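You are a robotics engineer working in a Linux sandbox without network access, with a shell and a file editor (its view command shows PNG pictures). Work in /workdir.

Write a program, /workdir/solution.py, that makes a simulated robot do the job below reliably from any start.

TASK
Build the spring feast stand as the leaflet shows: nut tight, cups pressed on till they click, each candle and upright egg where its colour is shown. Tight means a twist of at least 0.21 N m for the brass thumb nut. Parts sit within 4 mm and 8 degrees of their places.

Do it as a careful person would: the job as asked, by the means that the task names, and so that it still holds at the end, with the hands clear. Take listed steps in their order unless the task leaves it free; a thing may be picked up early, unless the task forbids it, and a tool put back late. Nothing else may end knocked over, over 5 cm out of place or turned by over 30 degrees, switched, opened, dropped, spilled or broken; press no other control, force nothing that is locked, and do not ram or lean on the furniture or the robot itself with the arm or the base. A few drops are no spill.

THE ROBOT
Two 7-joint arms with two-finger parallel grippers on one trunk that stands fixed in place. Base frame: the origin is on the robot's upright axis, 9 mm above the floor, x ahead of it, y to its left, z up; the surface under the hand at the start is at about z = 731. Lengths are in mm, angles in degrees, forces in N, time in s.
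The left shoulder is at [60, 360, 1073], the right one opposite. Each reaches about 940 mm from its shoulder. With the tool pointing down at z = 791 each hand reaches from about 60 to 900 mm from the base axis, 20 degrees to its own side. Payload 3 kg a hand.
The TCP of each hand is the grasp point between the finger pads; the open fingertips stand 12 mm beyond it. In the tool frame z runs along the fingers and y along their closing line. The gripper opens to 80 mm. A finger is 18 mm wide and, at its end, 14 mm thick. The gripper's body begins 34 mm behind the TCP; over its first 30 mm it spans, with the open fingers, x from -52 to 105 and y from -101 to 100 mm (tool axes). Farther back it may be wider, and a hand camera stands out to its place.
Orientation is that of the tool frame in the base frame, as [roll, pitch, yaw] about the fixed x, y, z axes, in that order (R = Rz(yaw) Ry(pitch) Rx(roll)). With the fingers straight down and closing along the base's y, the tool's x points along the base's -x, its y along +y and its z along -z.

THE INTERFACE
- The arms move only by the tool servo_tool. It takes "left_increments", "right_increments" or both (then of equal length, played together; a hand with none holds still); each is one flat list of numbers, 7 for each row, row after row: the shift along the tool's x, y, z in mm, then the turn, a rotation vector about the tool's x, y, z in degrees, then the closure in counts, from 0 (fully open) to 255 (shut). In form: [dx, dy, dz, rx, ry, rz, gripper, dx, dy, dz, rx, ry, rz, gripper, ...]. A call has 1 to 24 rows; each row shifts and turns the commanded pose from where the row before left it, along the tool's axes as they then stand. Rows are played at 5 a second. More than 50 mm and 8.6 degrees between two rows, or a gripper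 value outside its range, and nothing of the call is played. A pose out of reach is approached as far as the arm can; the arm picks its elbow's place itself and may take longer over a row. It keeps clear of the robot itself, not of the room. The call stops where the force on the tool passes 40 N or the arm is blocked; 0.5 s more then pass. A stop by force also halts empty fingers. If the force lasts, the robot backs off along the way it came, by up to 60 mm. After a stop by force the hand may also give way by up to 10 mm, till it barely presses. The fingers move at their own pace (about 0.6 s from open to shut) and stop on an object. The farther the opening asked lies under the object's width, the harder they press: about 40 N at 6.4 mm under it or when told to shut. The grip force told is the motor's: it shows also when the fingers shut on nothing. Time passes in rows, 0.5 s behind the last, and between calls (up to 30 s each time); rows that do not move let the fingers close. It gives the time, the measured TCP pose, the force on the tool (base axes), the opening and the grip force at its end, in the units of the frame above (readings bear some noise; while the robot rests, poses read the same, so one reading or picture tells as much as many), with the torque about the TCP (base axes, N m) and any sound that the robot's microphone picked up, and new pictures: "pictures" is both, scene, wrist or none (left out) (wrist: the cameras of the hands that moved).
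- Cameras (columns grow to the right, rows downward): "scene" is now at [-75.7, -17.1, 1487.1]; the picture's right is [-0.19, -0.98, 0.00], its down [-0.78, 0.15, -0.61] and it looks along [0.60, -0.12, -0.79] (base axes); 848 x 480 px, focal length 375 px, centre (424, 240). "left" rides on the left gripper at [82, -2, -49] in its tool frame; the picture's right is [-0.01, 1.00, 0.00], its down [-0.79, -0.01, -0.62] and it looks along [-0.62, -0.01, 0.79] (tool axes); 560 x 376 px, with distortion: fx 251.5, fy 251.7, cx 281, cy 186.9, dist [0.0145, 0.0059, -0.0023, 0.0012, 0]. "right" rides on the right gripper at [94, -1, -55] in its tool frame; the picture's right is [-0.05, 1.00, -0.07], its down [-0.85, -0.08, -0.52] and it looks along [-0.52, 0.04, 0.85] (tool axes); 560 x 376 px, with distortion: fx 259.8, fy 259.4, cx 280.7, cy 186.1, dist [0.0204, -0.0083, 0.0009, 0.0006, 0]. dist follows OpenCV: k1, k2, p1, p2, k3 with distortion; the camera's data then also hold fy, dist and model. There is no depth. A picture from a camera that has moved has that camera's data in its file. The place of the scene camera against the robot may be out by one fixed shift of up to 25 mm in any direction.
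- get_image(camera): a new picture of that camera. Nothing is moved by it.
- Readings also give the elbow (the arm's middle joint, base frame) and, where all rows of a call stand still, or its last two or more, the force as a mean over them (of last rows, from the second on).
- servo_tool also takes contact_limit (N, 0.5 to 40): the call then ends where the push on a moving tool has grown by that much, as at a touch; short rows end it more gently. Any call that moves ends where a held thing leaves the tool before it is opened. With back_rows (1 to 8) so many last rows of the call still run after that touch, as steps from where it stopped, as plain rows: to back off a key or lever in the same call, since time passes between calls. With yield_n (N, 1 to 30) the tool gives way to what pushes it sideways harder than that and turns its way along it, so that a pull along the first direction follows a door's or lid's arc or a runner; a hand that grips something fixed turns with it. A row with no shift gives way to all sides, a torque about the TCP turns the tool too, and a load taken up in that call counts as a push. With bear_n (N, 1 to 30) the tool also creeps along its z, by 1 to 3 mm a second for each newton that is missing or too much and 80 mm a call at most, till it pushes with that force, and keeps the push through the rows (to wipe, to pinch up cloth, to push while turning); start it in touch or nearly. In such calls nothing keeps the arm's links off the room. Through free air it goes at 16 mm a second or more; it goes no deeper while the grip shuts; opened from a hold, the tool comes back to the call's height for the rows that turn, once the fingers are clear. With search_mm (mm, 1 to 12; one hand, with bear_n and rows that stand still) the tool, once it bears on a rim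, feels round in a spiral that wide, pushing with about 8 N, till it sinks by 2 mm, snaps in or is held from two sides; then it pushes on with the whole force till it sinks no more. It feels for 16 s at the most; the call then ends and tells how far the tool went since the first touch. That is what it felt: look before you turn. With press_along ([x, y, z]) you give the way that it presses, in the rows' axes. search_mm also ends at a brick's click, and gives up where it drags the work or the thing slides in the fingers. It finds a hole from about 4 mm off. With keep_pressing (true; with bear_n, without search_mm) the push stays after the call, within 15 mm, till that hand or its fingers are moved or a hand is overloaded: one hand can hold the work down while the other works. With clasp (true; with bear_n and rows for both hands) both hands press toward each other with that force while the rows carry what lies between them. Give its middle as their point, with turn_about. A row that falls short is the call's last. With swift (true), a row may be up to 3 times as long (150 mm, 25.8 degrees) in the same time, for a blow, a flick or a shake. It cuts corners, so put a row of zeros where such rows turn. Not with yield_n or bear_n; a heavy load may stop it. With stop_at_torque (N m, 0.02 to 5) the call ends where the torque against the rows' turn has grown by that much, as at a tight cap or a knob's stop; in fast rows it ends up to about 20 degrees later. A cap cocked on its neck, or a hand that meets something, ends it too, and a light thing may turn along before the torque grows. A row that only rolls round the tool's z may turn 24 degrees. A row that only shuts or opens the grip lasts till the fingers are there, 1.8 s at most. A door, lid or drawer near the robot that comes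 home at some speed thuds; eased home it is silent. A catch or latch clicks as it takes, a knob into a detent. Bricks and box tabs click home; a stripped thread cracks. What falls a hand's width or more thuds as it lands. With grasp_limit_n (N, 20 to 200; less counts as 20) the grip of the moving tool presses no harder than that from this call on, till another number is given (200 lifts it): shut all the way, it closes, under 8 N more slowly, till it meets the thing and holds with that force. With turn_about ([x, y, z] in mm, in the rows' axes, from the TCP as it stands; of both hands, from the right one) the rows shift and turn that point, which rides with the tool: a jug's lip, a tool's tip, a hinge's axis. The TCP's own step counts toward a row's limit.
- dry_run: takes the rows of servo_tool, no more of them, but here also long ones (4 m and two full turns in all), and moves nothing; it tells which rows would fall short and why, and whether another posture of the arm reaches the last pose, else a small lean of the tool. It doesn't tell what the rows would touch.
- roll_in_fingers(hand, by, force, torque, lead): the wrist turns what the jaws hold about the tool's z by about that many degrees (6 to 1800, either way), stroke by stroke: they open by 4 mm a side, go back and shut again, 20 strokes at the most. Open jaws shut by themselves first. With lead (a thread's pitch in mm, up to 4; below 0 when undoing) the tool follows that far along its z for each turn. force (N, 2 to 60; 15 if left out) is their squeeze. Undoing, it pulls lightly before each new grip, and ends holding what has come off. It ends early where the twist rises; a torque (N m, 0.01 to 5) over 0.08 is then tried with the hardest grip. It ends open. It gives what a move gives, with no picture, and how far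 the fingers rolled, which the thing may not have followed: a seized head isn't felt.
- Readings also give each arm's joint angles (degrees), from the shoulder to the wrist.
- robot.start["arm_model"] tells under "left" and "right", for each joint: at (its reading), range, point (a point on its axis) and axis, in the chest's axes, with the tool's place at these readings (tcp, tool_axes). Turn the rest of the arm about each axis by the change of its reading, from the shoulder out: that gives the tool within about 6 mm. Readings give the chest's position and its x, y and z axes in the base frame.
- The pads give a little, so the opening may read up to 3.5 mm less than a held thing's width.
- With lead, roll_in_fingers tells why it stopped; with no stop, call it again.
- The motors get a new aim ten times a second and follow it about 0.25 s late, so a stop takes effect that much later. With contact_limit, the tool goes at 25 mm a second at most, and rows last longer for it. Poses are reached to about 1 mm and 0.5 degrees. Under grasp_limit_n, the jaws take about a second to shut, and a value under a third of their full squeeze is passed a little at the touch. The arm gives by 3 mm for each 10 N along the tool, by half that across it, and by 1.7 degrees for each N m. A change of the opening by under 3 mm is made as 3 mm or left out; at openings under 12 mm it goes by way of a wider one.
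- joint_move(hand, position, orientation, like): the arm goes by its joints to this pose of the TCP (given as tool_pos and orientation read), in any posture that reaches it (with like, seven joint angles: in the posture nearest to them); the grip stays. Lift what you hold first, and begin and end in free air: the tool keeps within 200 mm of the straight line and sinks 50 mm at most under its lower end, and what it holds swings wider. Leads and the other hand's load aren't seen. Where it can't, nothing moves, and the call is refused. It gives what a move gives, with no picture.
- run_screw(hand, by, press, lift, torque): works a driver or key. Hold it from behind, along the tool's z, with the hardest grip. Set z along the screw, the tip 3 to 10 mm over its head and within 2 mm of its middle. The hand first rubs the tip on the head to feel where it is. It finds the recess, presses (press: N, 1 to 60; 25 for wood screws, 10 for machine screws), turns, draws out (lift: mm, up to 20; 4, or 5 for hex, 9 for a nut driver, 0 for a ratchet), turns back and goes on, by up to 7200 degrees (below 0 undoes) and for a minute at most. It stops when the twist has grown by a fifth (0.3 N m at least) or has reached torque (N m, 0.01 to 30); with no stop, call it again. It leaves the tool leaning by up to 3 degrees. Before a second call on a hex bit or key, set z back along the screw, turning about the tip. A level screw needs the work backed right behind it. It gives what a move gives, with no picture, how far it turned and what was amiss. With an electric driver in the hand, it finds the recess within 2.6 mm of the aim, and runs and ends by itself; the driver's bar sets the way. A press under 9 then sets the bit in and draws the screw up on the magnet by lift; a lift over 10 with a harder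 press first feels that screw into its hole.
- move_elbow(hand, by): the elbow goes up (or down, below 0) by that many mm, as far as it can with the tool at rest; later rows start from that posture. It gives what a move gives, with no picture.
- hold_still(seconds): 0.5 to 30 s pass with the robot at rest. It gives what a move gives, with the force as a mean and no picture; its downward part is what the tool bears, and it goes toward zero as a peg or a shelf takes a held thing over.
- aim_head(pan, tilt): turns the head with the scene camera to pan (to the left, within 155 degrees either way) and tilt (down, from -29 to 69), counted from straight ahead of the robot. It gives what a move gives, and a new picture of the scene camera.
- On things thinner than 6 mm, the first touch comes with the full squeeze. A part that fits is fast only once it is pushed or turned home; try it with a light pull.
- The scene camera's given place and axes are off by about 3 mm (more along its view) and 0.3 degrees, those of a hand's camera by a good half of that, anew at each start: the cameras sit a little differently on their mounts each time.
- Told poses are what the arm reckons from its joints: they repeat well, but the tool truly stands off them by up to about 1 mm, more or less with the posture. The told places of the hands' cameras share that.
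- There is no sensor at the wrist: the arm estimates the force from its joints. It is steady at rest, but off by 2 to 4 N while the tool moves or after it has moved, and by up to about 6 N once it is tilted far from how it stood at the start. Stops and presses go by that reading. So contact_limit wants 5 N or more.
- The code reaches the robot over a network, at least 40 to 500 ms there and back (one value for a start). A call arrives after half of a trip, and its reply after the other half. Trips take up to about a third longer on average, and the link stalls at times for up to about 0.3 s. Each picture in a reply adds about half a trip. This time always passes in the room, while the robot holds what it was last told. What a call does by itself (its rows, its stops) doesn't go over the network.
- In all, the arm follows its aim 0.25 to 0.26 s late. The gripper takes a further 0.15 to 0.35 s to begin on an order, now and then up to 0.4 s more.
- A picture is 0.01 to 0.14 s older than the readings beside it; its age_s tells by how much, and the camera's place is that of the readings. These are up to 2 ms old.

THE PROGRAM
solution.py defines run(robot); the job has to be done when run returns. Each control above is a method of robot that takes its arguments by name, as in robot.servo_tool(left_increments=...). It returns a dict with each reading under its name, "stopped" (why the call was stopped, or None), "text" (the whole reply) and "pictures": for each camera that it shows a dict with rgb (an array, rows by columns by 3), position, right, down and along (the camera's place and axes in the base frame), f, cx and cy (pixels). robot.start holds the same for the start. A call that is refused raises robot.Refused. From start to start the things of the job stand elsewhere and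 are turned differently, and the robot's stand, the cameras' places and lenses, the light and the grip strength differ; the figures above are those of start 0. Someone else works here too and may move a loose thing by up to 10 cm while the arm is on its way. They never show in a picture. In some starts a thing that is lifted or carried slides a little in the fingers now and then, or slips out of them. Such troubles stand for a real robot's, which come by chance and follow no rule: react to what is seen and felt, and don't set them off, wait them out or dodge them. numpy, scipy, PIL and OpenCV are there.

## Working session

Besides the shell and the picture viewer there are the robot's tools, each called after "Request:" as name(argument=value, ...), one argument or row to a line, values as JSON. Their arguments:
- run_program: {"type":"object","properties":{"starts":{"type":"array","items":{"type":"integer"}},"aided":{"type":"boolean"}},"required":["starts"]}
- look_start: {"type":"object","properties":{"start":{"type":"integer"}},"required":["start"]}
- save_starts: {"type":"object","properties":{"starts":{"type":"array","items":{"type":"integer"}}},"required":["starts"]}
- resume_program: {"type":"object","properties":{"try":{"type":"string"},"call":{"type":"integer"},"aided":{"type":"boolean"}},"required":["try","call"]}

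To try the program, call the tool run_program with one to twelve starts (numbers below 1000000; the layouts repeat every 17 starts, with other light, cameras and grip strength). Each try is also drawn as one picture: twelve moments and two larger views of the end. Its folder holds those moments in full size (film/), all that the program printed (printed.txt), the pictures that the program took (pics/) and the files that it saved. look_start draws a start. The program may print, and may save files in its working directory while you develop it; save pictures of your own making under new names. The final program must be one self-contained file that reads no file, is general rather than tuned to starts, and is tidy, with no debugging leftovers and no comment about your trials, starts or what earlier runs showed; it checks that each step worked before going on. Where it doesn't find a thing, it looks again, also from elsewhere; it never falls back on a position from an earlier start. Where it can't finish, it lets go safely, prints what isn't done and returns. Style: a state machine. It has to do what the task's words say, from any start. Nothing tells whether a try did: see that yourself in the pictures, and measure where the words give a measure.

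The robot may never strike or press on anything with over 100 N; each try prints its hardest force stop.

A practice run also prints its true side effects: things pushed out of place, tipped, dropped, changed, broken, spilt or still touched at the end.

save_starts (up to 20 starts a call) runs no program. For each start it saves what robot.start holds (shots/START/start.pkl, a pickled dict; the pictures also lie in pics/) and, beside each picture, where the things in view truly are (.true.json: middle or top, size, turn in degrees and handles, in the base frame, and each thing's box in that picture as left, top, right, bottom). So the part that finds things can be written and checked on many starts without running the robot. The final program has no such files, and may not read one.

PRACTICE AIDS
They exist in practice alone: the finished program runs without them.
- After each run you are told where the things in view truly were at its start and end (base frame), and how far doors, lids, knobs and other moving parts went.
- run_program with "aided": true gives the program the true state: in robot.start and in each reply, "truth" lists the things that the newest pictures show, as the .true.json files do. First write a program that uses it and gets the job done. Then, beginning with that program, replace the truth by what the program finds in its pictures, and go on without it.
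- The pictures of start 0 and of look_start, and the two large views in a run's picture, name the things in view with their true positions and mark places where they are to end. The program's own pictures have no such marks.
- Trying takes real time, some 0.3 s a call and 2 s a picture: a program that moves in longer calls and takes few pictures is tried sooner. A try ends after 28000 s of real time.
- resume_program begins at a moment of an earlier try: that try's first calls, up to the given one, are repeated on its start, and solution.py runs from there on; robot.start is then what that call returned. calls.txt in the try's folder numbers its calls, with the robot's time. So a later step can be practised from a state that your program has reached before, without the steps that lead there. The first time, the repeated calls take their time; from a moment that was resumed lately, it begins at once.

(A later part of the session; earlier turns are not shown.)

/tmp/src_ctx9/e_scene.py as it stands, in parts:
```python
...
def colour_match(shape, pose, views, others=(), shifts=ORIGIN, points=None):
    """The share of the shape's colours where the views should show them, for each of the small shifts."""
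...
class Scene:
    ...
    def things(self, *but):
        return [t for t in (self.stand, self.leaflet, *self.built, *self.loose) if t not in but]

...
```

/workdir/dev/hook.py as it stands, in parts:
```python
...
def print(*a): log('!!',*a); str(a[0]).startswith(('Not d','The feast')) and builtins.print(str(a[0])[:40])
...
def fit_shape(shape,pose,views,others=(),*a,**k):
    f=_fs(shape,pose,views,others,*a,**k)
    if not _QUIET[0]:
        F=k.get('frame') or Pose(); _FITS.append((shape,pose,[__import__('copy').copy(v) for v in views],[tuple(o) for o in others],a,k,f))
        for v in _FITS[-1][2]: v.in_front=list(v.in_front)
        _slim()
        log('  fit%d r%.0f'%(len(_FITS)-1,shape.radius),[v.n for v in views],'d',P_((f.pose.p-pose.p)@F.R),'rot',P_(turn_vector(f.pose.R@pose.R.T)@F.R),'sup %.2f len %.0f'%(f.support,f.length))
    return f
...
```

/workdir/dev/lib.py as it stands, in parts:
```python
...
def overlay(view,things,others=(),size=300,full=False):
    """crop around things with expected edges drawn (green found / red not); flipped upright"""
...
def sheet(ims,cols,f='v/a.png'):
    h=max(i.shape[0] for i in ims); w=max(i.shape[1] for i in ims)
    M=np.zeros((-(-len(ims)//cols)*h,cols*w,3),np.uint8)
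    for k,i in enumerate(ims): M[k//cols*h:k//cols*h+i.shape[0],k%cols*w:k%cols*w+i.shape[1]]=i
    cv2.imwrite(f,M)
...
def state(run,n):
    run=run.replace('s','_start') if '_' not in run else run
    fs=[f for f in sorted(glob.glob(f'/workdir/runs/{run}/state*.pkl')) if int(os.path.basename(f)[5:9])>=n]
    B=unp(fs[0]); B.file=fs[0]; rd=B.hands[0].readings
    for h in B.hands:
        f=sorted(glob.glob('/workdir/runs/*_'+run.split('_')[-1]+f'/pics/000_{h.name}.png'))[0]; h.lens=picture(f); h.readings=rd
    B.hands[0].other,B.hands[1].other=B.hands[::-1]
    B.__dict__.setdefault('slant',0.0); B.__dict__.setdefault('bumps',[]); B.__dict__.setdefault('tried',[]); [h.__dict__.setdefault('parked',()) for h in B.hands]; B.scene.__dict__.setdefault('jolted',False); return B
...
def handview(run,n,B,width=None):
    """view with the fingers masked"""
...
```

```bash
cd /workdir && cat src/e_scene.py
```

```text
# ---------------------------------------------------------------- the room


@dataclass(eq=False)
class Thing:
    kind: str
    colour: str
    shape: Shape
    pose: Pose
    quality: float = 1.0  # how well it fits the pictures, from 0 to 1
    evidence: float = 0.0  # grows with that and with the length of the edges that it explains

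    def __iter__(self):
        return iter((self.shape, self.pose))

    def __str__(self):
        return f"{self.colour} {self.kind}" if self.colour else self.kind

    @property
    def centre(self):
        return self.pose(self.shape.centre)

    def share_in(self, other):
        return other.shape.contains(other.pose.local(self.pose(self.shape.core))).mean()

    @property
    def rest(self):
        """The number of the way of resting that is nearest to its pose."""
        ways = [Pose(R=turn(rest)) for rest, _ in RESTS[self.kind]]
        return int(np.argmin([angle(way.R[2], self.pose.R[2]) if self.kind == "arm" else abs(way.tilt - self.pose.tilt)
                              for way in ways]))


def find_stand(views):
    """The fit of the stand, turned as its white star tells."""
    grid = np.mgrid[150:950:6.0, -550:550:6.0, 745:746]
    spots = grid.reshape(3, -1).T
    copper = np.float32(consensus(views, "copper", spots)).reshape(grid.shape[1:3])
    disc = np.float32(cv2.getStructuringElement(cv2.MORPH_ELLIPSE, (41, 41)))
    fit = Fit(Pose(spots[cv2.filter2D(copper, -1, disc).argmax()] - 8 * Z), 0.0, 0)
    yaws = np.arange(0, 360, 2.0)
    for reaches in ((16, 10, 6), (8, 5, 3, 2, 2)):
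        ring = fit.pose.p + fit.scale * circle(STAR_CIRCLE, TRAY_FLOOR, len(yaws)) * (-1, -1, 1)
        white = consensus(views, "white", ring)
        yaw = yaws[np.argmax(sum(np.roll(white, k) for k in range(-3, 4)))]
        fit = fit_shape(shape_of("stand"), level(fit.pose.p, yaw), views, (), (20, 20, 20, 0.01, 0.01, 5), reaches,
                        stretch=0.05)
    return fit


def find_table(views, stand):
    """A frame along the table's edges, and where they lie in it: the low and the high x and y."""
    cell = 4.0
    grid = np.mgrid[-450:800:cell, -900:900:cell, 0:1]
    spots = grid.reshape(3, -1).T
    slope, count = np.zeros((len(spots), 2)), np.zeros((len(spots), 1))
    for view in views:
        seen = view.sees(stand.p + spots)[:, None]
        grey = np.log(sample(view.rgb, view.project(stand.p + spots)).mean(1) + 10).reshape(grid.shape[1:3])
        slope += seen * np.reshape(np.gradient(grey), (2, -1)).T.clip(-0.04, 0.04)
        count += seen
    slope /= np.maximum(count, 1)

    def edges(yaw):
        R = turn(Z, yaw)[:2, :2]
        places, rises = spots[:, :2] @ R, slope @ R
        for axis, first, last in ((0, -320, -130), (1, -850, -500), (0, 450, 750), (1, 500, 850)):
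            along = np.abs(places[:, 1 - axis] - 150 * axis) < (600, 320)[axis]
            strip = along & (places[:, axis] > first) & (places[:, axis] < last)
            bins = ((places[strip, axis] - first) / cell).astype(int)
            step = np.convolve(np.bincount(bins, -np.sign(last) * rises[strip, axis]), np.ones(3), "same")
            yield step.max(), first + cell * (step.argmax() + 0.5)

    best = max(np.arange(-15, 15.1, 0.5), key=lambda yaw: sum(strength for strength, _ in edges(yaw)))
    return level(stand.p, best), np.reshape([place for _, place in edges(best)], (2, 2))


PAGE_LEAN, PLAN_RADIUS, PLAN_UP_PAGE = 28.5, 34.0, 46.0
BOARD_THICKNESS = 8.0


def leaflet_shape():
    """The sheet and its prop, in the frame of the picture that shows the stand from above."""
    page = rectangle(-340, 88, -PLAN_UP_PAGE, 258, 1)
    back = vec(0, math.sin(math.radians(PAGE_LEAN)), -math.cos(math.radians(PAGE_LEAN)))
    return Shape([Solid(np.vstack([page, page[:2] + 230 * back]), "white")], spacing=10.0)


def find_leaflet(views, stand, table):
    """The frame of the leaflet's picture from above (y up the page), and how well it matches."""
    cell = 3.0
    grid = np.mgrid[-150:330:cell, 0:105:cell, 0:1]
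    spots = grid.reshape(3, -1).T
    coarse = np.mgrid[-190:190:6.0, 30:240:6.0, 0:1].reshape(3, -1).T
    inks = []
    for view in views:  # the print is the only fine pattern of colour above the table
        chroma = np.ptp(view.rgb, axis=2) / (view.rgb.max(2) + 40)
        detail = (cv2.GaussianBlur(chroma, (0, 0), 1.2) - cv2.GaussianBlur(chroma, (0, 0), 5)).clip(-0.05, 0.05)
        detail[cv2.dilate(view.silhouette([stand]) | view.covered, np.ones((9, 9))) > 0] = 0
        inks.append(np.pad(10 * detail[1:-1, 1:-1], 1))

    def page(yaw, distance):
        return table @ Pose(distance * X, turn(Z, yaw - 90) @ turn(X, 90 - PAGE_LEAN))

    def disagreement(plane):
        ink = np.array([sample(image, view.project(page(*plane)(coarse))) for view, image in zip(views, inks)])
        return np.sum(ink ** 2) - np.sum(ink.sum(0) ** 2)

    guess = vec(*min(itertools.product(range(-33, 34, 3), range(130, 350, 7)), key=disagreement))
    sheet = page(*minimize(disagreement, guess, method="Nelder-Mead", tol=0.05,
                           options={"initial_simplex": guess + 2 * np.eye(3, 2)}).x)
    paper = np.float32(consensus(views, "white", sheet(spots), [stand])).reshape(grid.shape[1:3])
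    radius = cell * norm(np.mgrid[-15:16, -15:16], axis=0)
    inner, outer = radius < PLAN_RADIUS - 2, np.abs(radius - PLAN_RADIUS - 7) < 4
    match = cv2.filter2D(paper, -1, outer / outer.sum() - inner / inner.sum()).ravel()
    match *= np.abs(spots[:, 1] - PLAN_UP_PAGE) < 12
    best = np.argmax(match + spots[:, 0] / 1500)  # it is the last picture of the bottom row
    return sheet @ Pose(spots[best]), match[best]


def read_colours(view, leaflet, places):
    """The colours that the picture from above shows at four places of the stand, or None if unclear."""
    disc = Shape([lathe([(PLAN_RADIUS, -0.1), (PLAN_RADIUS, 0)], "copper", 48)])
    fit = fit_shape(disc, leaflet.pose, [view], (), (4, 4, 4, 1, 1, 0.01), frame=leaflet.pose)
    tints, likeness = unit(vec(*(TINTS[colour] for colour in COLOURS))), []
    for place in places:
        dot = fit.pose(circle(1.2, 0, 8, turn(Z, 90) @ flat(place) * PLAN_RADIUS / TRAY_RADIUS))
        likeness.append(tints @ unit(sample(view.rgb, view.project(dot)).mean(0)))
    ranked = sorted((np.trace(vec(*likeness)[:, order]), order) for order in itertools.permutations(range(4)))
    clear = fit.support > 0.6 and ranked[-1][0] > max(3.6, ranked[-2][0] + 0.04)
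    return [COLOURS[k] for k in ranked[-1][1]] if clear else None


def find_fittings(views, table, others):
    """Points on the wooden boards and on their holders, which show by their dark holes."""
    grid = np.mgrid[-230:330:3.0, -660:660:3.0, BOARD_THICKNESS:BOARD_THICKNESS + 1]
    spots = table(grid.reshape(3, -1).T)
    wood = np.uint8(consensus(views, "wood", spots, others) > 0.5).reshape(grid.shape[1:3])
    wood = cv2.morphologyEx(wood, cv2.MORPH_OPEN, np.ones((7, 7)))
    for outline in cv2.findContours(wood, cv2.RETR_EXTERNAL, cv2.CHAIN_APPROX_SIMPLE)[0]:
        cv2.fillConvexPoly(wood, cv2.convexHull(outline), 1)
    on_board = cv2.dilate(wood, np.ones((3, 3))).ravel() > 0
    dark = np.zeros(wood.shape, np.float32)
    dark.ravel()[on_board] = consensus(views, "dark", spots[on_board] + 16 * Z, others)
    parts = cKDTree(np.vstack([pose(shape.cloud)[:, :2] for shape, pose in others]))
    dark.ravel()[parts.query(spots[:, :2], distance_upper_bound=10)[0] < 10] = 0
    holes = (dark > 0.25) & (dark == cv2.dilate(dark, np.ones((15, 15))))
    holder = lathe([(14, 0), (14, 19)], "wood", 12).surface(5.0)
    return np.vstack([thin(spots[on_board], 5.0), *(hole + holder for hole in spots[holes.ravel()])])


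# ---------------------------------------------------------------- loose things

PARTS = [("hub", None, 1), ("arm", None, 4), ("dish", None, 1), ("nut", None, 1), ("cup", None, 4), ("pot", None, 1),
         *((kind, colour, 1) for kind in ("egg", "candle") for colour in COLOURS)]
# The ways in which a part can rest, as rotation vectors, each with the period of its look in yaw.
RESTS = {
    "egg": [(ORIGIN, 0), (90 * Y, 360)],
    "candle": [(ORIGIN, 0), (90 * Y, 360)],
    "pot": [(ORIGIN, 0), (90 * Y, 360)],
    "cup": [(ORIGIN, 0), (49 * Y, 360), (115 * Y, 360), (180 * Y, 0)],
    "nut": [(ORIGIN, 0), (90 * Y, 360), (180 * Y, 0)],
    "hub": [(ORIGIN, 90), (90 * Y, 180)],
    "dish": [(ORIGIN, 0)],
    "arm": [(6 * Y, 360), (85 * X, 360), (-85 * X, 360)],
}
ALIKE = {"brass": ("brass", "yellow"), "red": ("red", "copper"), "copper": ("copper", "red", "brass"),
         "walnut": ("walnut", "copper", "red", "brass"), "green": ("green",), "blue": ("blue",)}
GOOD_ENOUGH = 0.35


def colour_match(shape, pose, views, others=(), shifts=ORIGIN, points=None):
    """The share of the shape's colours where the views should show them, for each of the small shifts."""
    core, total, count = pose(shape.core[:points]), 0, 0
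    for view in views:
        uv = view.project(shifts[..., None, :] + core)
        seen = view.sees(core, [*others, *((part, pose) for part in shape.pale_parts)]) & view.inside(uv)
        total += np.sum(seen * np.max([sample(view.likeness(c), uv) for c in shape.colours], axis=0), axis=-1)
        count += np.sum(seen, axis=-1)
    return total / np.maximum(count, 10)


def best_views(views, point, radius, others, most=4):
    """The views that show the most of a ball."""
    ball = point + np.vstack([circle(radius, 0, 8), circle(radius / 2, radius / 2, 4)])
    worth = [view.sees(ball, others).mean() ** 2 * view.zoom(point) for view in views]
    return [views[k] for k in np.argsort(worth)[::-1][:most] if worth[k] > max(0.3 * max(worth), 0.05)]


def refit(thing, views, others, **options):
    """The thing as fitted anew to the views, judged by its edges and its colour."""
    fit = fit_shape(thing.shape, thing.pose, views, others, **options)
    match = colour_match(thing.shape, fit.pose, views, others)
    quality = fit.support * float(ramp(match, 0.1, 0.65) * ramp(fit.length, 20, 60))
    return replace(thing, pose=fit.pose, quality=quality, evidence=quality ** 2 * fit.length)


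def resting(shape, R, foot):
    """The pose in which the shape, turned by R, stands over this point."""
    return Pose(foot - flat(R @ shape.centre) - (shape.vertices @ R[2]).min() * Z, R)


def likely_poses(shape, rest, period, spot, views, z):
    """Resting poses near the spot that the colours speak for."""
    reach = 0.6 * shape.radius + 6
    offsets = np.mgrid[-reach:reach:13j, -reach:reach:13j, 0:1].reshape(3, -1).T
    scored = []
    for yaw in np.arange(0, max(period, 1), 10):
        pose = resting(shape, turn(Z, yaw) @ turn(rest), flat(spot) + z * Z)
        match = colour_match(shape, pose, views, shifts=offsets, points=30)
        scored.append((match.max(), yaw, pose.shifted(offsets[match > 0.97 * match.max() - 1e-9].mean(0))))
    scored.sort(reverse=True)
    chosen = {}
    for match, yaw, pose in scored:
        if match > max(0.3, 0.75 * scored[0][0]) and all(abs(wrap(yaw - other, period)) > 15 + period / 40 for other in chosen):
            chosen[yaw] = pose
    return list(chosen.values())


def propped(thing):
    """The thing in all the slanted poses that it might have if it leans on something."""
    for tilt, yaw in itertools.product((18, 40, 65), range(0, 360, 45)):
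        R = turn(turn(Z, yaw)[:, 0], tilt) @ (thing.pose.R if thing.kind in ("arm", "hub") else np.eye(3))
        yield replace(thing, pose=Pose(thing.centre - R @ thing.shape.centre, R))


class Scene:
    """What is known of the table and of the things on it."""

    def __init__(self, views):
        fit = find_stand(views)
        self.scale = fit.scale
        self.stand = self.thing("stand", None, fit.pose, fit.support)
        self.table, self.bounds = find_table(views, fit.pose)
        self.leaflet = Thing("leaflet", None, leaflet_shape(), *find_leaflet(views, self.stand, self.table))
        self.loose, self.built, self.fittings = [], [], np.zeros((0, 3))
        self.jolted = False  # whether what stands free on the stand may have been upset, and has to be looked at again

    def thing(self, kind, colour, pose, quality=1.0):
        return Thing(kind, colour, shape_of(kind, colour, self.scale), pose, quality)

    @property
    def z(self):
        return self.table.p[2]

    def things(self, *but):
        return [t for t in (self.stand, self.leaflet, *self.built, *self.loose) if t not in but]

    def room(self, points, front=0.0):
        """How far inside the table's outline the points are, with the front edge moved out by that much."""
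        xy = self.table.local(points)[..., :2]
        return np.minimum(xy - self.bounds[0] + (front, 0), self.bounds[1] - xy).min(-1)

    def rescale(self, pose, factor):
        self.scale *= factor
        self.stand.pose, self.table.p[2] = pose, pose.p[2]
        for thing in (self.stand, *self.loose):
            thing.shape = shape_of(thing.kind, thing.colour, self.scale)

    def move_stand(self, pose):
        move, self.stand.pose = pose @ self.stand.pose.inverse, pose
        for thing in self.built:
            thing.pose = move @ thing.pose
        if norm(move(pose.p) - pose.p) > 8:  # what was seen there meanwhile was the stand itself
            self.jolted = True
            self.loose = [thing for thing in self.loose if norm(flat(thing.centre - pose.p)) > self.scale * TRAY_RADIUS]

    def track_stand(self, views):
        """Follows the stand, which is light and may have been shifted. Tells whether it was seen."""
        stand, eggs = self.stand, [thing for thing in self.built if thing.kind == "egg"]
        for reaches in ((8, 5, 3, 2), (40, 25, 15, 8, 5, 3, 2)):
            fit = fit_shape(stand.shape, stand.pose, views, self.things(stand, *eggs), (5, 5, 0.01, 0.001, 0.001, 1),
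                            reaches, riders=eggs)
            if fit.support > 0.4:
                self.move_stand(fit.pose)
                return True
        return False

    def floor(self, point):
        """The height of what a thing at this point would come to rest on: the mounted dish, or the table."""
        for dish in (thing for thing in self.built if thing.kind == "dish"):
            if norm(flat(point - dish.pose.p)) < DISH_RADIUS and point[2] > dish.pose.p[2]:
                return dish.pose.p[2] + DISH_FLOOR
        return self.z

    def guesses(self, colour, pixel, floor, view, views, usual):
        """Parts of the colour that may lie at the pixel, resting in the usual way or in the others."""
        for kind, tint, _ in PARTS:
            shape = shape_of(kind, tint, self.scale)
            if colour in shape.colours or (colour, tint) == ("brass", "yellow"):
                for rest, period in RESTS[kind][:1] if usual else RESTS[kind][1:]:
                    spot = view.on_level(pixel, floor + 4 + 0.6 * np.ptp(shape.vertices @ turn(rest)[2]))
                    for pose in likely_poses(shape, rest, period, spot, views, floor + 4):
                        yield self.thing(kind, tint, pose)

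    def settle(self, thing, views, others, reaches=(6, 4, 3, 2)):
        """Fits a loose thing; where it could not be resting, it counts for nothing."""
        tip = 10 if thing.kind == "arm" or thing.pose.tilt > 10 else 2
        thing = refit(thing, views, others, slack=(10, 10, 3, tip, tip, 20), reaches=reaches)
        if thing.kind != "arm" and thing.pose.tilt < (12 if thing.kind in ("egg", "candle") else 4) and len(reaches) > 2:
            upright = replace(thing, pose=thing.pose.turned(turn(swing(thing.pose.R[:, 2], Z)), thing.centre))
            thing = refit(upright, views, others, slack=(3, 3, 1, 0.001, 0.001, 3), reaches=(2,))
        foot = thing.pose(thing.shape.vertices)[:, 2].min() - self.floor(thing.centre)
        printed = self.leaflet.shape.contains(self.leaflet.pose.local(thing.centre), 4)
        mounted = any(other.kind == thing.kind and norm(other.centre - thing.centre) < 15 for other in self.built)
        possible = -7 < foot < 20 and self.room(thing.centre) > 0 and not printed and not mounted
        return thing if possible else replace(thing, quality=0.0, evidence=0.0)

    def identify(self, colour, blob, view, views):
        """The part that best explains a patch of colour in the view, or None."""
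        def cover(thing):
            return cv2.dilate(view.silhouette([thing]), np.ones((3, 3)))[blob[:, 1], blob[:, 0]].mean()

        def worth(thing):
            return thing.evidence * cover(thing) * (1.3 if thing.pose.tilt < (30 if thing.kind == "arm" else 10) else 1)

        pixel, others, best = np.median(blob, axis=0), self.things(), []
        floor = self.floor(view.on_level(pixel, self.z + ROD_TOP))
        views = best_views(views, view.on_level(pixel, floor + 28), 25, others)
        for how in ("usual", "unusual", "propped") if views else ():
            if how != "propped":
                guesses = self.guesses(colour, pixel, floor, view, views, how == "usual")
            else:
                guesses = [guess for thing in best if thing.evidence > 10 for guess in propped(thing)]
            rough = [self.settle(guess, views[:2], others, (9, 4)) for guess in guesses]
            best += [self.settle(thing, views, others) for thing in sorted(rough, key=worth)[-4:]]
            best = sorted(best, key=worth)[-1:]
            if best and best[0].quality > 0.65 and cover(best[0]) > 0.9:
                break
        return best[0] if best and cover(best[0]) > 0.3 else None

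    def detect(self, views, colours=ALIKE):
        """Adds the parts that the views show besides the known ones."""
        for colour, alike in colours.items():
            masks = [view.silhouette(self.things(), alike) | view.covered for view in views]
            blobs = [(blob, view) for view, mask in zip(views, masks) for blob in view.blobs(colour, mask)]
            new = []
            for blob, view in sorted(blobs, key=lambda item: -len(item[0])):
                blob = blob[cv2.dilate(view.silhouette(new), np.ones((7, 7)))[blob[:, 1], blob[:, 0]] == 0]
                if len(blob) < 25:
                    continue
                spot = view.on_level(np.median(blob, axis=0), self.z + 28)
                if (len(blob) < 120 * view.zoom(spot) ** 2 or self.room(spot) < -10
                        or not view.sees(spot[None], [self.leaflet])[0]):
                    continue
                thing = self.identify(colour, blob, view, views)
                if thing and thing.quality > GOOD_ENOUGH:
                    new.append(thing)
                    self.loose.append(thing)
        self.prune()

    def prune(self):
        """Of two things in the same place, only the likelier stays."""
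        for weak, strong in itertools.combinations(sorted(self.loose, key=lambda thing: thing.quality), 2):
            hollow = (weak.kind == "dish") != (strong.kind == "dish")
            if weak in self.loose and not hollow and max(weak.share_in(strong), strong.share_in(weak)) > 0.2:
                self.loose.remove(weak)
        self.loose = [thing for thing in self.loose if all(thing.share_in(egg) < 0.2 for egg in self.built if egg.kind == "egg")]

    def named(self, name):
        """The loose things of this colour and kind, the likeliest first."""
        return sorted((thing for thing in self.loose if str(thing) == str(name)),
                      key=lambda thing: 0.15 * (thing.pose.tilt > 30) - thing.quality)

    def review(self, views, sought=None):
        """Brings the loose things up to date with fresh views. Doubtful ones have to hold their own against new guesses."""
        doubtful = []
        for thing in list(self.loose):
            others, core = self.things(thing), thing.pose(thing.shape.core)
            showing = [view for view in views
                       if thing is sought or view.zoom(thing.centre) > 0.6 and view.sees(core, others).mean() > 0.7]
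            if showing:
                fresh = self.settle(thing, showing, others)
                if len(showing) > 1 and fresh.quality > 0.65 and fresh.pose.tilt < 30:
                    thing.pose, thing.quality = fresh.pose, fresh.quality
                elif len(showing) > 1 or fresh.quality < 0.25:
                    self.loose.remove(thing)
                    doubtful += [fresh] if fresh.quality > 0.5 else []
        self.detect(views)
        self.loose += doubtful
        self.prune()
        if sought and sought.colour == "red" and not self.named(sought):
            self.detect(views, {"red": ("red",)})  # it may lie on the copper tray
```

```bash
cd /workdir && grep -A12 -m1 "^HAND_OVER" runs/039_start88/log.txt | cut -c1-260; sed -n 684,690p runs/038_start86/log.txt | cut -c1-100; sed -n 739,745p runs/038_start86/log.txt | cut -c1-100;  sed -n 850,856p runs/038_start86/log.txt | cut -c1-100; cat src/c_vision.py
```

```text
HAND_OVER cup #550 t1315
   #551 r servo 24 (733.8 -492.4 1035.2) F(1 1 1) M -0.04 w 34.7 j3 21 j7 48 {'right hand out of reach, ': 'row 9 (row 9: the arm is stretched; short by 19.0 '}
   #552 r servo 3 (734.9 -492.7 1033.1) F(2 1 1) M 0.05 w 34.7 j3 27 j7 49 {'right hand out of reach, ': 'row 1 (row 1: the arm is stretched; short by 24.0 '}
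  posture from [-27.  69.  18.  50.   6.  90.  40.] pred None real [-27.  62.  27.  30.   2. 116.  49.] min j6 90 max j4 53 rows 27
   #553 r servo 22 (735.0 -494.1 1037.4) F(2 0 1) M -0.07 w 34.7 j3 28 j7 50 {'right hand out of reach, ': 'row 3 (row 3: the arm is stretched; short by 7.0 m'}
  posture from [-27.  62.  27.  30.   2. 116.  49.] pred None real [-27.  63.  28.  27.   2. 117.  50.] min j6 115 max j4 31 rows 22
   #554 r servo 24 (733.8 -492.3 1041.7) F(2 -0 0) M -0.01 w 34.7 j3 29 j7 50 {'right hand out of reach, ': 'row 8 (row 8: the arm is stretched; short by 5.0 m'}
   #555 r servo 4 (744.6 -483.2 973.2) F(2 -0 3) M -0.06 w 34.7 j3 30 j7 51 {'right hand out of reach, ': 'row 4 (row 4: the arm is stretched; short by 23.0 '}
  posture from [-27.  63.  28.  27.   2. 117.  50.] pred None real [-26.  70.  30.  26.   2. 114.  51.] min j6 116 max j4 31 rows 28
!! hand_over (cup): the hand fell short of its goal
RECOVER cup #555 t1331
HAND_OVER cup #555 t1331
   #556 l servo 5 (479.7 398.9 1066.0) F(-1 -2 -0) M 0.08 w 35.9 j3 -6 j7 -3 
LOCATE cup #495 t1763
   #496 l servo 13 (480.1 450.6 1067.0) F(-0 -1 0) M -0.19 w 35.5 j3 -2 j7 -12 
   #497 r servo 7 (468.3 -436.9 885.1) F(-2 0 0) M 0.13 w 46.4 j3 -7 j7 -10 
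   #498 pic
   #499 r servo 16 (478.5 -486.5 863.6) F(-2 1 0) M -0.05 w 46.4 j3 -10 j7 -137 
   #500 pic
!! locate (cup): the part can't be made out
LOCATE cup #530 t1924
   #531 l servo 5 (479.3 449.4 1065.1) F(0 -1 -0) M 0.04 w 35.5 j3 -2 j7 -11 
   #532 r servo 13 (479.5 -478.5 865.7) F(-2 1 -0) M -0.1 w 29.4 j3 -6 j7 -135 
   #533 pic
   #534 r servo 6 (426.1 -480.1 866.2) F(-0 -1 0) M -0.09 w 29.4 j3 -6 j7 -121 
   #535 pic
!! locate (cup): the part can't be made out
LOCATE cup #601 t2196
   #602 r servo 9 (491.9 -430.9 870.6) F(-1 0 2) M 0.12 w 29.4 j3 14 j7 100 
   #603 pic
   #604 r servo 9 (500.8 -497.1 861.8) F(-2 1 -0) M 0.05 w 29.4 j3 26 j7 19 
   #605 pic
PLAN cup #605 t2210
  = cup (485.2 -427.6 756.8) tilt 0.0 q 0.45 err(0.2 0.4 -0.2) tilt 0/0 dyaw 0 | ALIGN cost 52 lean 
# ---------------------------------------------------------------- vision

# Soft limits of each colour: hue and saturation, each as (out, in, in, out).
PALETTE = {
    "brass": ((24, 30, 58, 68), (0.3, 0.42, 2, 3)),
    "yellow": ((29, 35, 56, 66), (0.62, 0.78, 2, 3)),
    "red": ((-30, -18, 11, 16), (0.45, 0.6, 2, 3)),
    "green": ((68, 85, 160, 180), (0.28, 0.42, 2, 3)),
    "blue": ((190, 205, 245, 265), (0.3, 0.45, 2, 3)),
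    "copper": ((5, 11, 27, 32), (0.4, 0.52, 2, 3)),
    "walnut": ((-15, -2, 26, 33), (0.1, 0.2, 0.5, 0.62)),
    "wood": ((18, 26, 50, 60), (0.12, 0.22, 0.5, 0.62)),
    "white": ((-99, -98, 398, 399), (-2, -1, 0.18, 0.33)),
}
COPPER_HUE = 21.0
TINTS = {"brass": (170, 120, 45), "yellow": (170, 130, 15), "red": (150, 30, 25), "green": (35, 120, 45),
         "blue": (30, 60, 150), "copper": (170, 80, 50)}
GAMMA, SHADE = 1.6, 0.7


def sample(image, uv):
    """The image's values at these pixel positions, of any shape."""
    shape = uv.shape[:-1]
    uv = np.nan_to_num(uv.reshape(-1, 2)).clip(-9, 9999).astype(np.float32)
    count = len(uv)
    grid = np.pad(uv, ((0, 256 - count % 256), (0, 0))).reshape(-1, 256, 2)
    values = cv2.remap(image, grid, None, cv2.INTER_LINEAR, borderMode=cv2.BORDER_REPLICATE)
    return values.reshape((-1,) + image.shape[2:])[:count].reshape(shape + image.shape[2:])


def camera_pose(picture):
    u, _, vt = np.linalg.svd(np.column_stack([picture["right"], picture["down"], picture["along"]]))
    return Pose(picture["position"], u @ vt)


@dataclass
class Tone:
    """A camera's colour correction: channel gains, and the hue in which it shows the tray."""
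    gain: tuple = (1.0, 1.0, 1.0)
    copper_hue: float = COPPER_HUE


class View:
    """A picture with its camera. in_front holds the (shape, pose) of the fingers and of their load."""

    def __init__(self, picture, pose, tone=Tone(), in_front=()):
        self.raw, self.pose, self.tone, self.in_front = np.asarray(picture["rgb"]), pose, tone, list(in_front)
        self.focal = vec(picture["f"], picture.get("fy", picture["f"]))
        self.middle = vec(picture["cx"], picture["cy"]) - 0.5
        self.distortion = np.asarray(picture.get("dist", np.zeros(5)), float)
        self.size = vec(*self.raw.shape[1::-1])
        self.maps = {}

    @cached_property
    def rgb(self):
        return cv2.GaussianBlur(self.raw * np.float32(self.tone.gain), (0, 0), 0.7)

    @cached_property
    def hsv(self):
        hue, saturation, value = cv2.split(cv2.cvtColor(self.rgb, cv2.COLOR_RGB2HSV))
        hue = np.interp(hue, (0, self.tone.copper_hue, 45, 300, 300.1, 360), (0, COPPER_HUE, 45, 300, -60, 0))
        return np.float32(hue), saturation, value

    @cached_property
    def darkness(self):
        value = self.hsv[2] + 10
        return 1 - value / cv2.morphologyEx(value, cv2.MORPH_CLOSE, np.ones((11, 11)))

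    @cached_property
    def covered(self):
        return self.silhouette(self.in_front)

    def likeness(self, colour):
        """For each pixel, from 0 to 1, how well it matches the colour."""
        if colour not in self.maps:
            hue, saturation, value = self.hsv
            match = ramp(value, 10, 22)
            if colour == "walnut":  # its colour gets deeper in the shade
                match, saturation = match * ramp(value, 145, 120), saturation * (1 - 0.25 * ramp(value, 70, 50))
            if colour == "brass":  # it has the hue of the boards, and has to stand out from them
                behind = cv2.morphologyEx(cv2.blur(saturation, (3, 3))[::3, ::3], cv2.MORPH_OPEN,
                                          cv2.getStructuringElement(cv2.MORPH_ELLIPSE, (11, 11)))
                behind = cv2.resize(cv2.dilate(behind, np.ones((5, 5))), saturation.shape[::-1])
                saturation = saturation - 0.5 * np.minimum(behind, 0.42)
            for channel, (a, b, c, d) in zip((hue, saturation), PALETTE[colour]):
                match = match * ramp(channel, a, b) * ramp(channel, d, c)
            self.maps[colour] = np.float32(match)
        return self.maps[colour]

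    def project(self, points):
        q = self.pose.local(points)
        depth = np.maximum(q[..., 2], 1.0)
        x, y = q[..., 0] / depth, q[..., 1] / depth
        k1, k2, p1, p2, k3 = self.distortion
        r2 = np.minimum(x * x + y * y, 3.0)
        radial = 1 + r2 * (k1 + r2 * (k2 + r2 * k3))
        skew = 2 * (p1 * y.clip(-2, 2) + p2 * x.clip(-2, 2))
        return np.stack([x * (radial + skew) + p2 * r2, y * (radial + skew) + p1 * r2], -1) * self.focal + self.middle

    def rays(self, uv):
        uv = np.asarray(uv, float)
        plain = cv2.undistortPoints(((uv - self.middle) / self.focal).reshape(-1, 1, 2), np.eye(3), self.distortion)
        rays = unit(np.column_stack([plain[:, 0], np.ones(len(plain))])) @ self.pose.R.T
        return rays.reshape(uv.shape[:-1] + (3,))

    def on_level(self, uv, z):
        rays = self.rays(uv)
        return self.pose.p + rays * ((z - self.pose.p[2]) / np.minimum(rays[..., 2], -0.01))[..., None]

    def inside(self, uv, border=4):
        return np.all((uv > border) & (uv < self.size - 1 - border), axis=-1)

    def zoom(self, point):
        """Pixels to a millimetre at this point."""
        return self.focal[0] / max(norm(point - self.pose.p), 1.0)

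    def sees(self, points, others=(), margin=1.0):
        """Which points are in the picture with none of the other things before them."""
        seen = self.inside(self.project(points))
        way = points - self.pose.p
        for _, depth in self.entries(unit(way), [*others, *self.in_front], margin):
            seen &= depth > norm(way, axis=1) - 2 * margin
        return seen

    def entries(self, rays, things, margin):
        """Each solid of these things near the rays, with where the rays enter it."""
        for shape, pose in things:
            eye, local = pose.local(self.pose.p), rays @ pose.R
            way = shape.centre - eye
            if len(rays) and way @ way - max((local @ way).max(), 0) ** 2 < (shape.radius + margin) ** 2:
                for solid in shape.bulk:
                    yield solid, solid.entry(eye, local, margin)

    def silhouette(self, things, colours=None):
        """A mask of these things, or of their parts that have one of these colours."""
        mask = np.zeros(self.raw.shape[:2], np.uint8)
        for shape, pose in things:
            for solid in shape.bulk:
                if colours is None or solid.colour in colours:
                    points = pose(solid.vertices)
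                    points = points[self.pose.local(points)[:, 2] > 10]
                    if len(points) > 2:
                        corners = (self.project(points).clip(-4000, 4000) * 8).astype(np.int32)
                        cv2.fillConvexPoly(mask, cv2.convexHull(corners), 1, shift=3)
        return mask

    def blobs(self, colour, skip):
        """Patches of the colour outside the mask, each as an array of its pixels."""
        mask = np.uint8((self.likeness(colour) > 0.5) & (cv2.dilate(skip, np.ones((7, 7))) == 0))
        _, labels, stats, _ = cv2.connectedComponentsWithStats(mask)
        return [np.argwhere(labels[y:y + h, x:x + w] == i)[:, ::-1] + (x, y)
                for i, (x, y, w, h, area) in enumerate(stats) if i and area >= 25]


def measure_tone(views):
    """The correction that turns the table, which fills most of these views, a middle grey."""
    spots = np.mgrid[300:800:6.0, -450:450:6.0, 735:736].reshape(3, -1).T
    rgb = np.vstack([sample(view.rgb, view.project(spots[view.sees(spots)])) for view in views]) + 1
    grey = np.ones(3, np.float32)
    for spread in (0.35, 0.15, 0.08):
        plain = np.ptp(rgb / grey, axis=1) < spread * np.max(rgb / grey, axis=1)
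        grey = np.median(rgb[plain], axis=0) if plain.any() else grey
    hue, saturation, _ = cv2.cvtColor(rgb[None] / grey, cv2.COLOR_RGB2HSV)[0].T
    return Tone(150 / grey, np.median([COPPER_HUE, *hue[(saturation > 0.55) & (hue > 8) & (hue < 34)]]))


def consensus(views, colour, points, others=()):
    """How well each point matches the colour, or a dark spot, as a mean over the views that see it."""
    seen = np.array([view.sees(points, others) for view in views])
    match = np.array([sample(view.darkness if colour == "dark" else view.likeness(colour), view.project(points))
                      for view in views])
    return (seen * match).sum(0) / np.maximum(seen.sum(0), 1)


def along_loop(view, loop, spacing):
    """Evenly spread picture points on a closed line: segment index, point and right-hand normal."""
    uv = view.project(loop)
    steps = np.roll(uv, -1, 0) - uv
    lengths = np.minimum(norm(steps, axis=1), 2000) + 1e-9
    ends = np.cumsum(lengths)
    at = np.arange(spacing / 2, ends[-1], spacing)
    index = np.searchsorted(ends, at)
    share = 1 - (ends[index] - at) / lengths[index]
    points = loop[index] + share[:, None] * (np.roll(loop, -1, 0) - loop)[index]
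    return index, points, unit(steps[index])[:, ::-1] * (-1, 1)


def edge_spacing(view, shape, pose):
    return np.clip(view.zoom(pose(shape.centre)) * shape.radius / 25, 1.5, 4.0)


def expected_edges(view, shape, pose, others):
    """The visible edge points of a posed shape, their outward picture normals and inner colours."""
    spacing, found = edge_spacing(view, shape, pose), []
    for number, solid in enumerate(shape.outline):
        vertices = pose(solid.vertices)
        hull = cv2.convexHull(view.project(vertices).astype(np.float32), clockwise=True, returnPoints=False)
        found.append((*along_loop(view, vertices[hull[:, 0]], spacing)[1:], solid.colour, number))
    for mark in shape.marks:
        index, points, normals = along_loop(view, pose(mark.points), spacing)
        front = np.sum(mark.facing[index] @ pose.R.T * unit(view.pose.p - points), axis=1) > 0.25
        found.append((points[front], normals[front], mark.colour, -1))
    points, normals = (np.vstack([f[k] for f in found]) for k in (0, 1))
    colours, owner = (np.repeat([f[k] for f in found], [len(f[0]) for f in found]) for k in (2, 3))
    uv = view.project(points)
    keep = view.inside(uv)
    points, normals, colours, owner, uv = (a[keep] for a in (points, normals, colours, owner, uv))
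    if not len(points):
        return points, normals, colours
    on_outline = owner >= 0
    rays, distance = view.rays(uv + 1.5 * normals * on_outline[:, None]), norm(points - view.pose.p, axis=1)
    keep = np.ones(len(points), bool)
    for number, solid in enumerate(shape.outline):
        depth = solid.entry(pose.local(view.pose.p), rays @ pose.R)
        keep &= ~(on_outline & (owner != number) & np.isfinite(depth) & (colours == solid.colour))
    for things, margin in (([(shape, pose)], -0.3), ([*others, *view.in_front], 1.2)):
        for solid, depth in view.entries(rays, things, margin):
            keep &= (depth > distance - 1.5) & ~(on_outline & np.isfinite(depth) & (colours == solid.colour))
    return points[keep], normals[keep], colours[keep]


def find_edges(view, uv, normals, colours, reach):
    """Along each normal: how far off the likeliest real edge lies (pixels), and how clear it is."""
    offsets = np.arange(-math.ceil(reach) - 2, math.ceil(reach) + 2.1, 0.5)
    lines = uv[:, None] + offsets[:, None] * normals[:, None]
    profile = sample(view.rgb, lines)
    profile = (profile / (profile.mean((1, 2))[:, None, None] + 15)) ** GAMMA / GAMMA
    change = profile[:, 5:-3] - profile[:, 3:-5]
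    fitting = np.zeros(change.shape[:2])
    for colour in set(colours):
        rows = colours == colour
        if colour in ("dark", "light"):
            fitting[rows] = 0.7 * (change[rows].sum(2) * (1 if colour == "dark" else -1) > 0)
        else:
            like = sample(view.likeness(colour), lines[rows])
            inner, outer = like[:, 1:-7], like[:, 8:]
            fitting[rows] = (0.15 + 0.85 * inner) * (1 - (0.3 if colour == "white" else 0.85) * outer)
        if colour in TINTS:  # mere shading of the thing's own colour counts for less
            tint = unit(vec(*TINTS[colour]) ** GAMMA)
            change[rows] -= SHADE * (change[rows] @ tint)[..., None] * tint
    strength = norm(change, axis=2)
    peak = (strength[:, 1:-1] >= strength[:, :-2]) & (strength[:, 1:-1] > strength[:, 2:])
    clarity = (fitting * strength / (strength + 0.05) * ramp(strength, 0.015, 0.04))[:, 1:-1] * peak
    offsets = offsets[5:-5]
    best = np.argmax(clarity * np.exp(-(offsets / reach) ** 2), axis=1)
    rows = np.arange(len(uv))
    before, at, after = (strength[rows, best + k] for k in range(3))
    fraction = np.clip((after - before) / np.maximum(4 * at - 2 * before - 2 * after, 1e-9), -0.5, 0.5)
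    return offsets[best] + fraction / 2, np.minimum(clarity[rows, best] * 2.5, 1)


@dataclass
class Fit:
    pose: Pose
    support: float  # the share of the expected edges that was found in place
    length: float  # of the expected edges, in pixels
    scale: float = 1.0


def fit_shape(shape, pose, views, others=(), slack=(10, 10, 10, 20, 20, 20), reaches=(8, 5, 3, 2),
              frame=None, stretch=1e-4, riders=()):
    """Moves the shape, and the riders with it, until their edges lie on those in the views.

    slack is the expected error of the given pose along and about the axes of frame
    (by default the base's axes at the shape's middle), stretch that of its size.
    """
    frame = frame or Pose(pose(shape.centre))
    prior = np.diag(1 / vec(*slack[:3], *np.radians(slack[3:]), stretch, 0.1) ** 2)
    total, pivot, nominal = np.zeros(8), frame.p, shape
    riders = [(rider, pose.inverse @ place) for rider, place in riders]
    for reach in reaches:
        rows, length = [], 0.0
        bodies = [(shape, pose), *((rider, pose @ offset) for rider, offset in riders)]
        for view, body in itertools.product(views, bodies):
            points, normals, colours = expected_edges(view, *body, [*others, *(b for b in bodies if b is not body)])
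            if len(points):
                length += len(points) * edge_spacing(view, *body)
                uv = view.project(points)
                slope = np.column_stack([np.sum((view.project(points + 0.1 * axis) - uv) * normals, 1) / 0.1
                                         for axis in frame.R.T])
                lever = (points - pivot) @ frame.R
                rows.append(np.column_stack([slope, np.cross(lever, slope), np.sum(lever * slope, 1), np.ones(len(uv)),
                                             *find_edges(view, uv, normals, colours, reach)]))
        if not rows:
            return Fit(pose, 0.0, 0)
        rows = np.vstack(rows)
        jacobian, offset, clarity = rows[:, :8], rows[:, 8], rows[:, 9]
        step = np.zeros(8)
        for width in (reach, reach / 2, reach / 3, reach / 4):
            weight = clarity / (1 + ((offset - jacobian @ step) / width) ** 2) ** 2
            step = np.linalg.solve(jacobian.T * weight @ jacobian + prior, jacobian.T * weight @ offset - prior @ total)
        total[:7] += step[:7]
        pose = pose.turned(turn(frame.R @ np.degrees(step[3:6])), pivot)
        pose = pose.shifted(frame.R @ step[:3] + step[6] * (pose.p - pivot))
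        pivot = pivot + frame.R @ step[:3]
        if stretch > 1e-3:
            shape = nominal.scaled(1 + total[6])
    in_place = ramp(np.abs(offset - jacobian @ step), 1.4, 0.7) * ramp(clarity, 0.1, 0.5)
    return Fit(pose, float(in_place.mean()), length, 1 + total[6])
```

```bash
cd /workdir && grep -n '"cup"' -A12 src/b_shapes.py | head -60; cat > /tmp/t1.py <<'E'
exec(open('/workdir/dev/lib.py').read())
ims=[]
for run,n,pics in (('038s86',605,(603,605)),('038s86',552,(550,552)),('038s86',697,(695,697)),('038s88',498,(496,498))):
    B=state(run,n); t=B.thing; print(B.file,t,t.centre,t.quality,B.scene.scale)
    try: V=[handview(run,k,B) for k in pics]
    except Exception as e: print(e); continue
    o=B.scene.things(t); f=fit_shape(t.shape,t.pose,V,o,(3,3,1,.001,.001,3),(2,)); print(f.support,f.length,colour_match(t.shape,t.pose,V,o))
    f=fit_shape(t.shape,t.pose,V,o,(3,3,1,.001,.001,3),(3,2,2),stretch=0.05); print(f.support,f.scale)
    ims+=[overlay(v,[t],o,300) for v in V]
sheet(ims,4)
E
python3 /tmp/t1.py
```

```text
226:            "dish": dish_shape, "nut": nut_shape, "cup": cup_shape, "pot": pot_shape, "candle": candle_shape}
227-
228-
229-@lru_cache(maxsize=None)
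230-def shape_of(kind, colour=None, scale=1.0):
231-    return (BUILDERS[kind](colour) if colour else BUILDERS[kind]()).scaled(scale)
232-
233-
234-@lru_cache(maxsize=None)
235-def fingers_shape(opening):
236-    """The palm and both fingers in the tool's frame."""
237-    solids = [block(-21, 21, -102, 102, -45, -33, "finger")]
238-    for side in (-1, 1):
/workdir/runs/038_start86/state0605_plan.pkl cup [ 485.17 -427.58  756.76] 0.4500047008942804 0.9555312907118353
0.5943672130071672 585.0 0.5134965896606445
0.58512929325707 1.0061586852815676
/workdir/runs/038_start86/state0552_plan.pkl cup [ 420.9  -492.65  748.23] 0.4866224697194517 0.9555312907118353
0.6276689774443956 486.0 0.5283963521321614
0.6270682101767068 0.9994543501727956
/workdir/runs/038_start86/state0697_plan.pkl cup [ 274.28 -232.17  748.17] 0.5902204631840552 0.9555312907118353
0.5877735831797182 496.5 0.6517220179239909
0.5888080738973182 0.9969323344822533
/workdir/runs/038_start88/state0498_plan.pkl cup [ 420.37 -526.67  757.84] 0.9352291299470363 0.9822629156223865
0.9322729439133907 628.5 0.7108471552530925
0.938385303969225 1.0009297896963965
```

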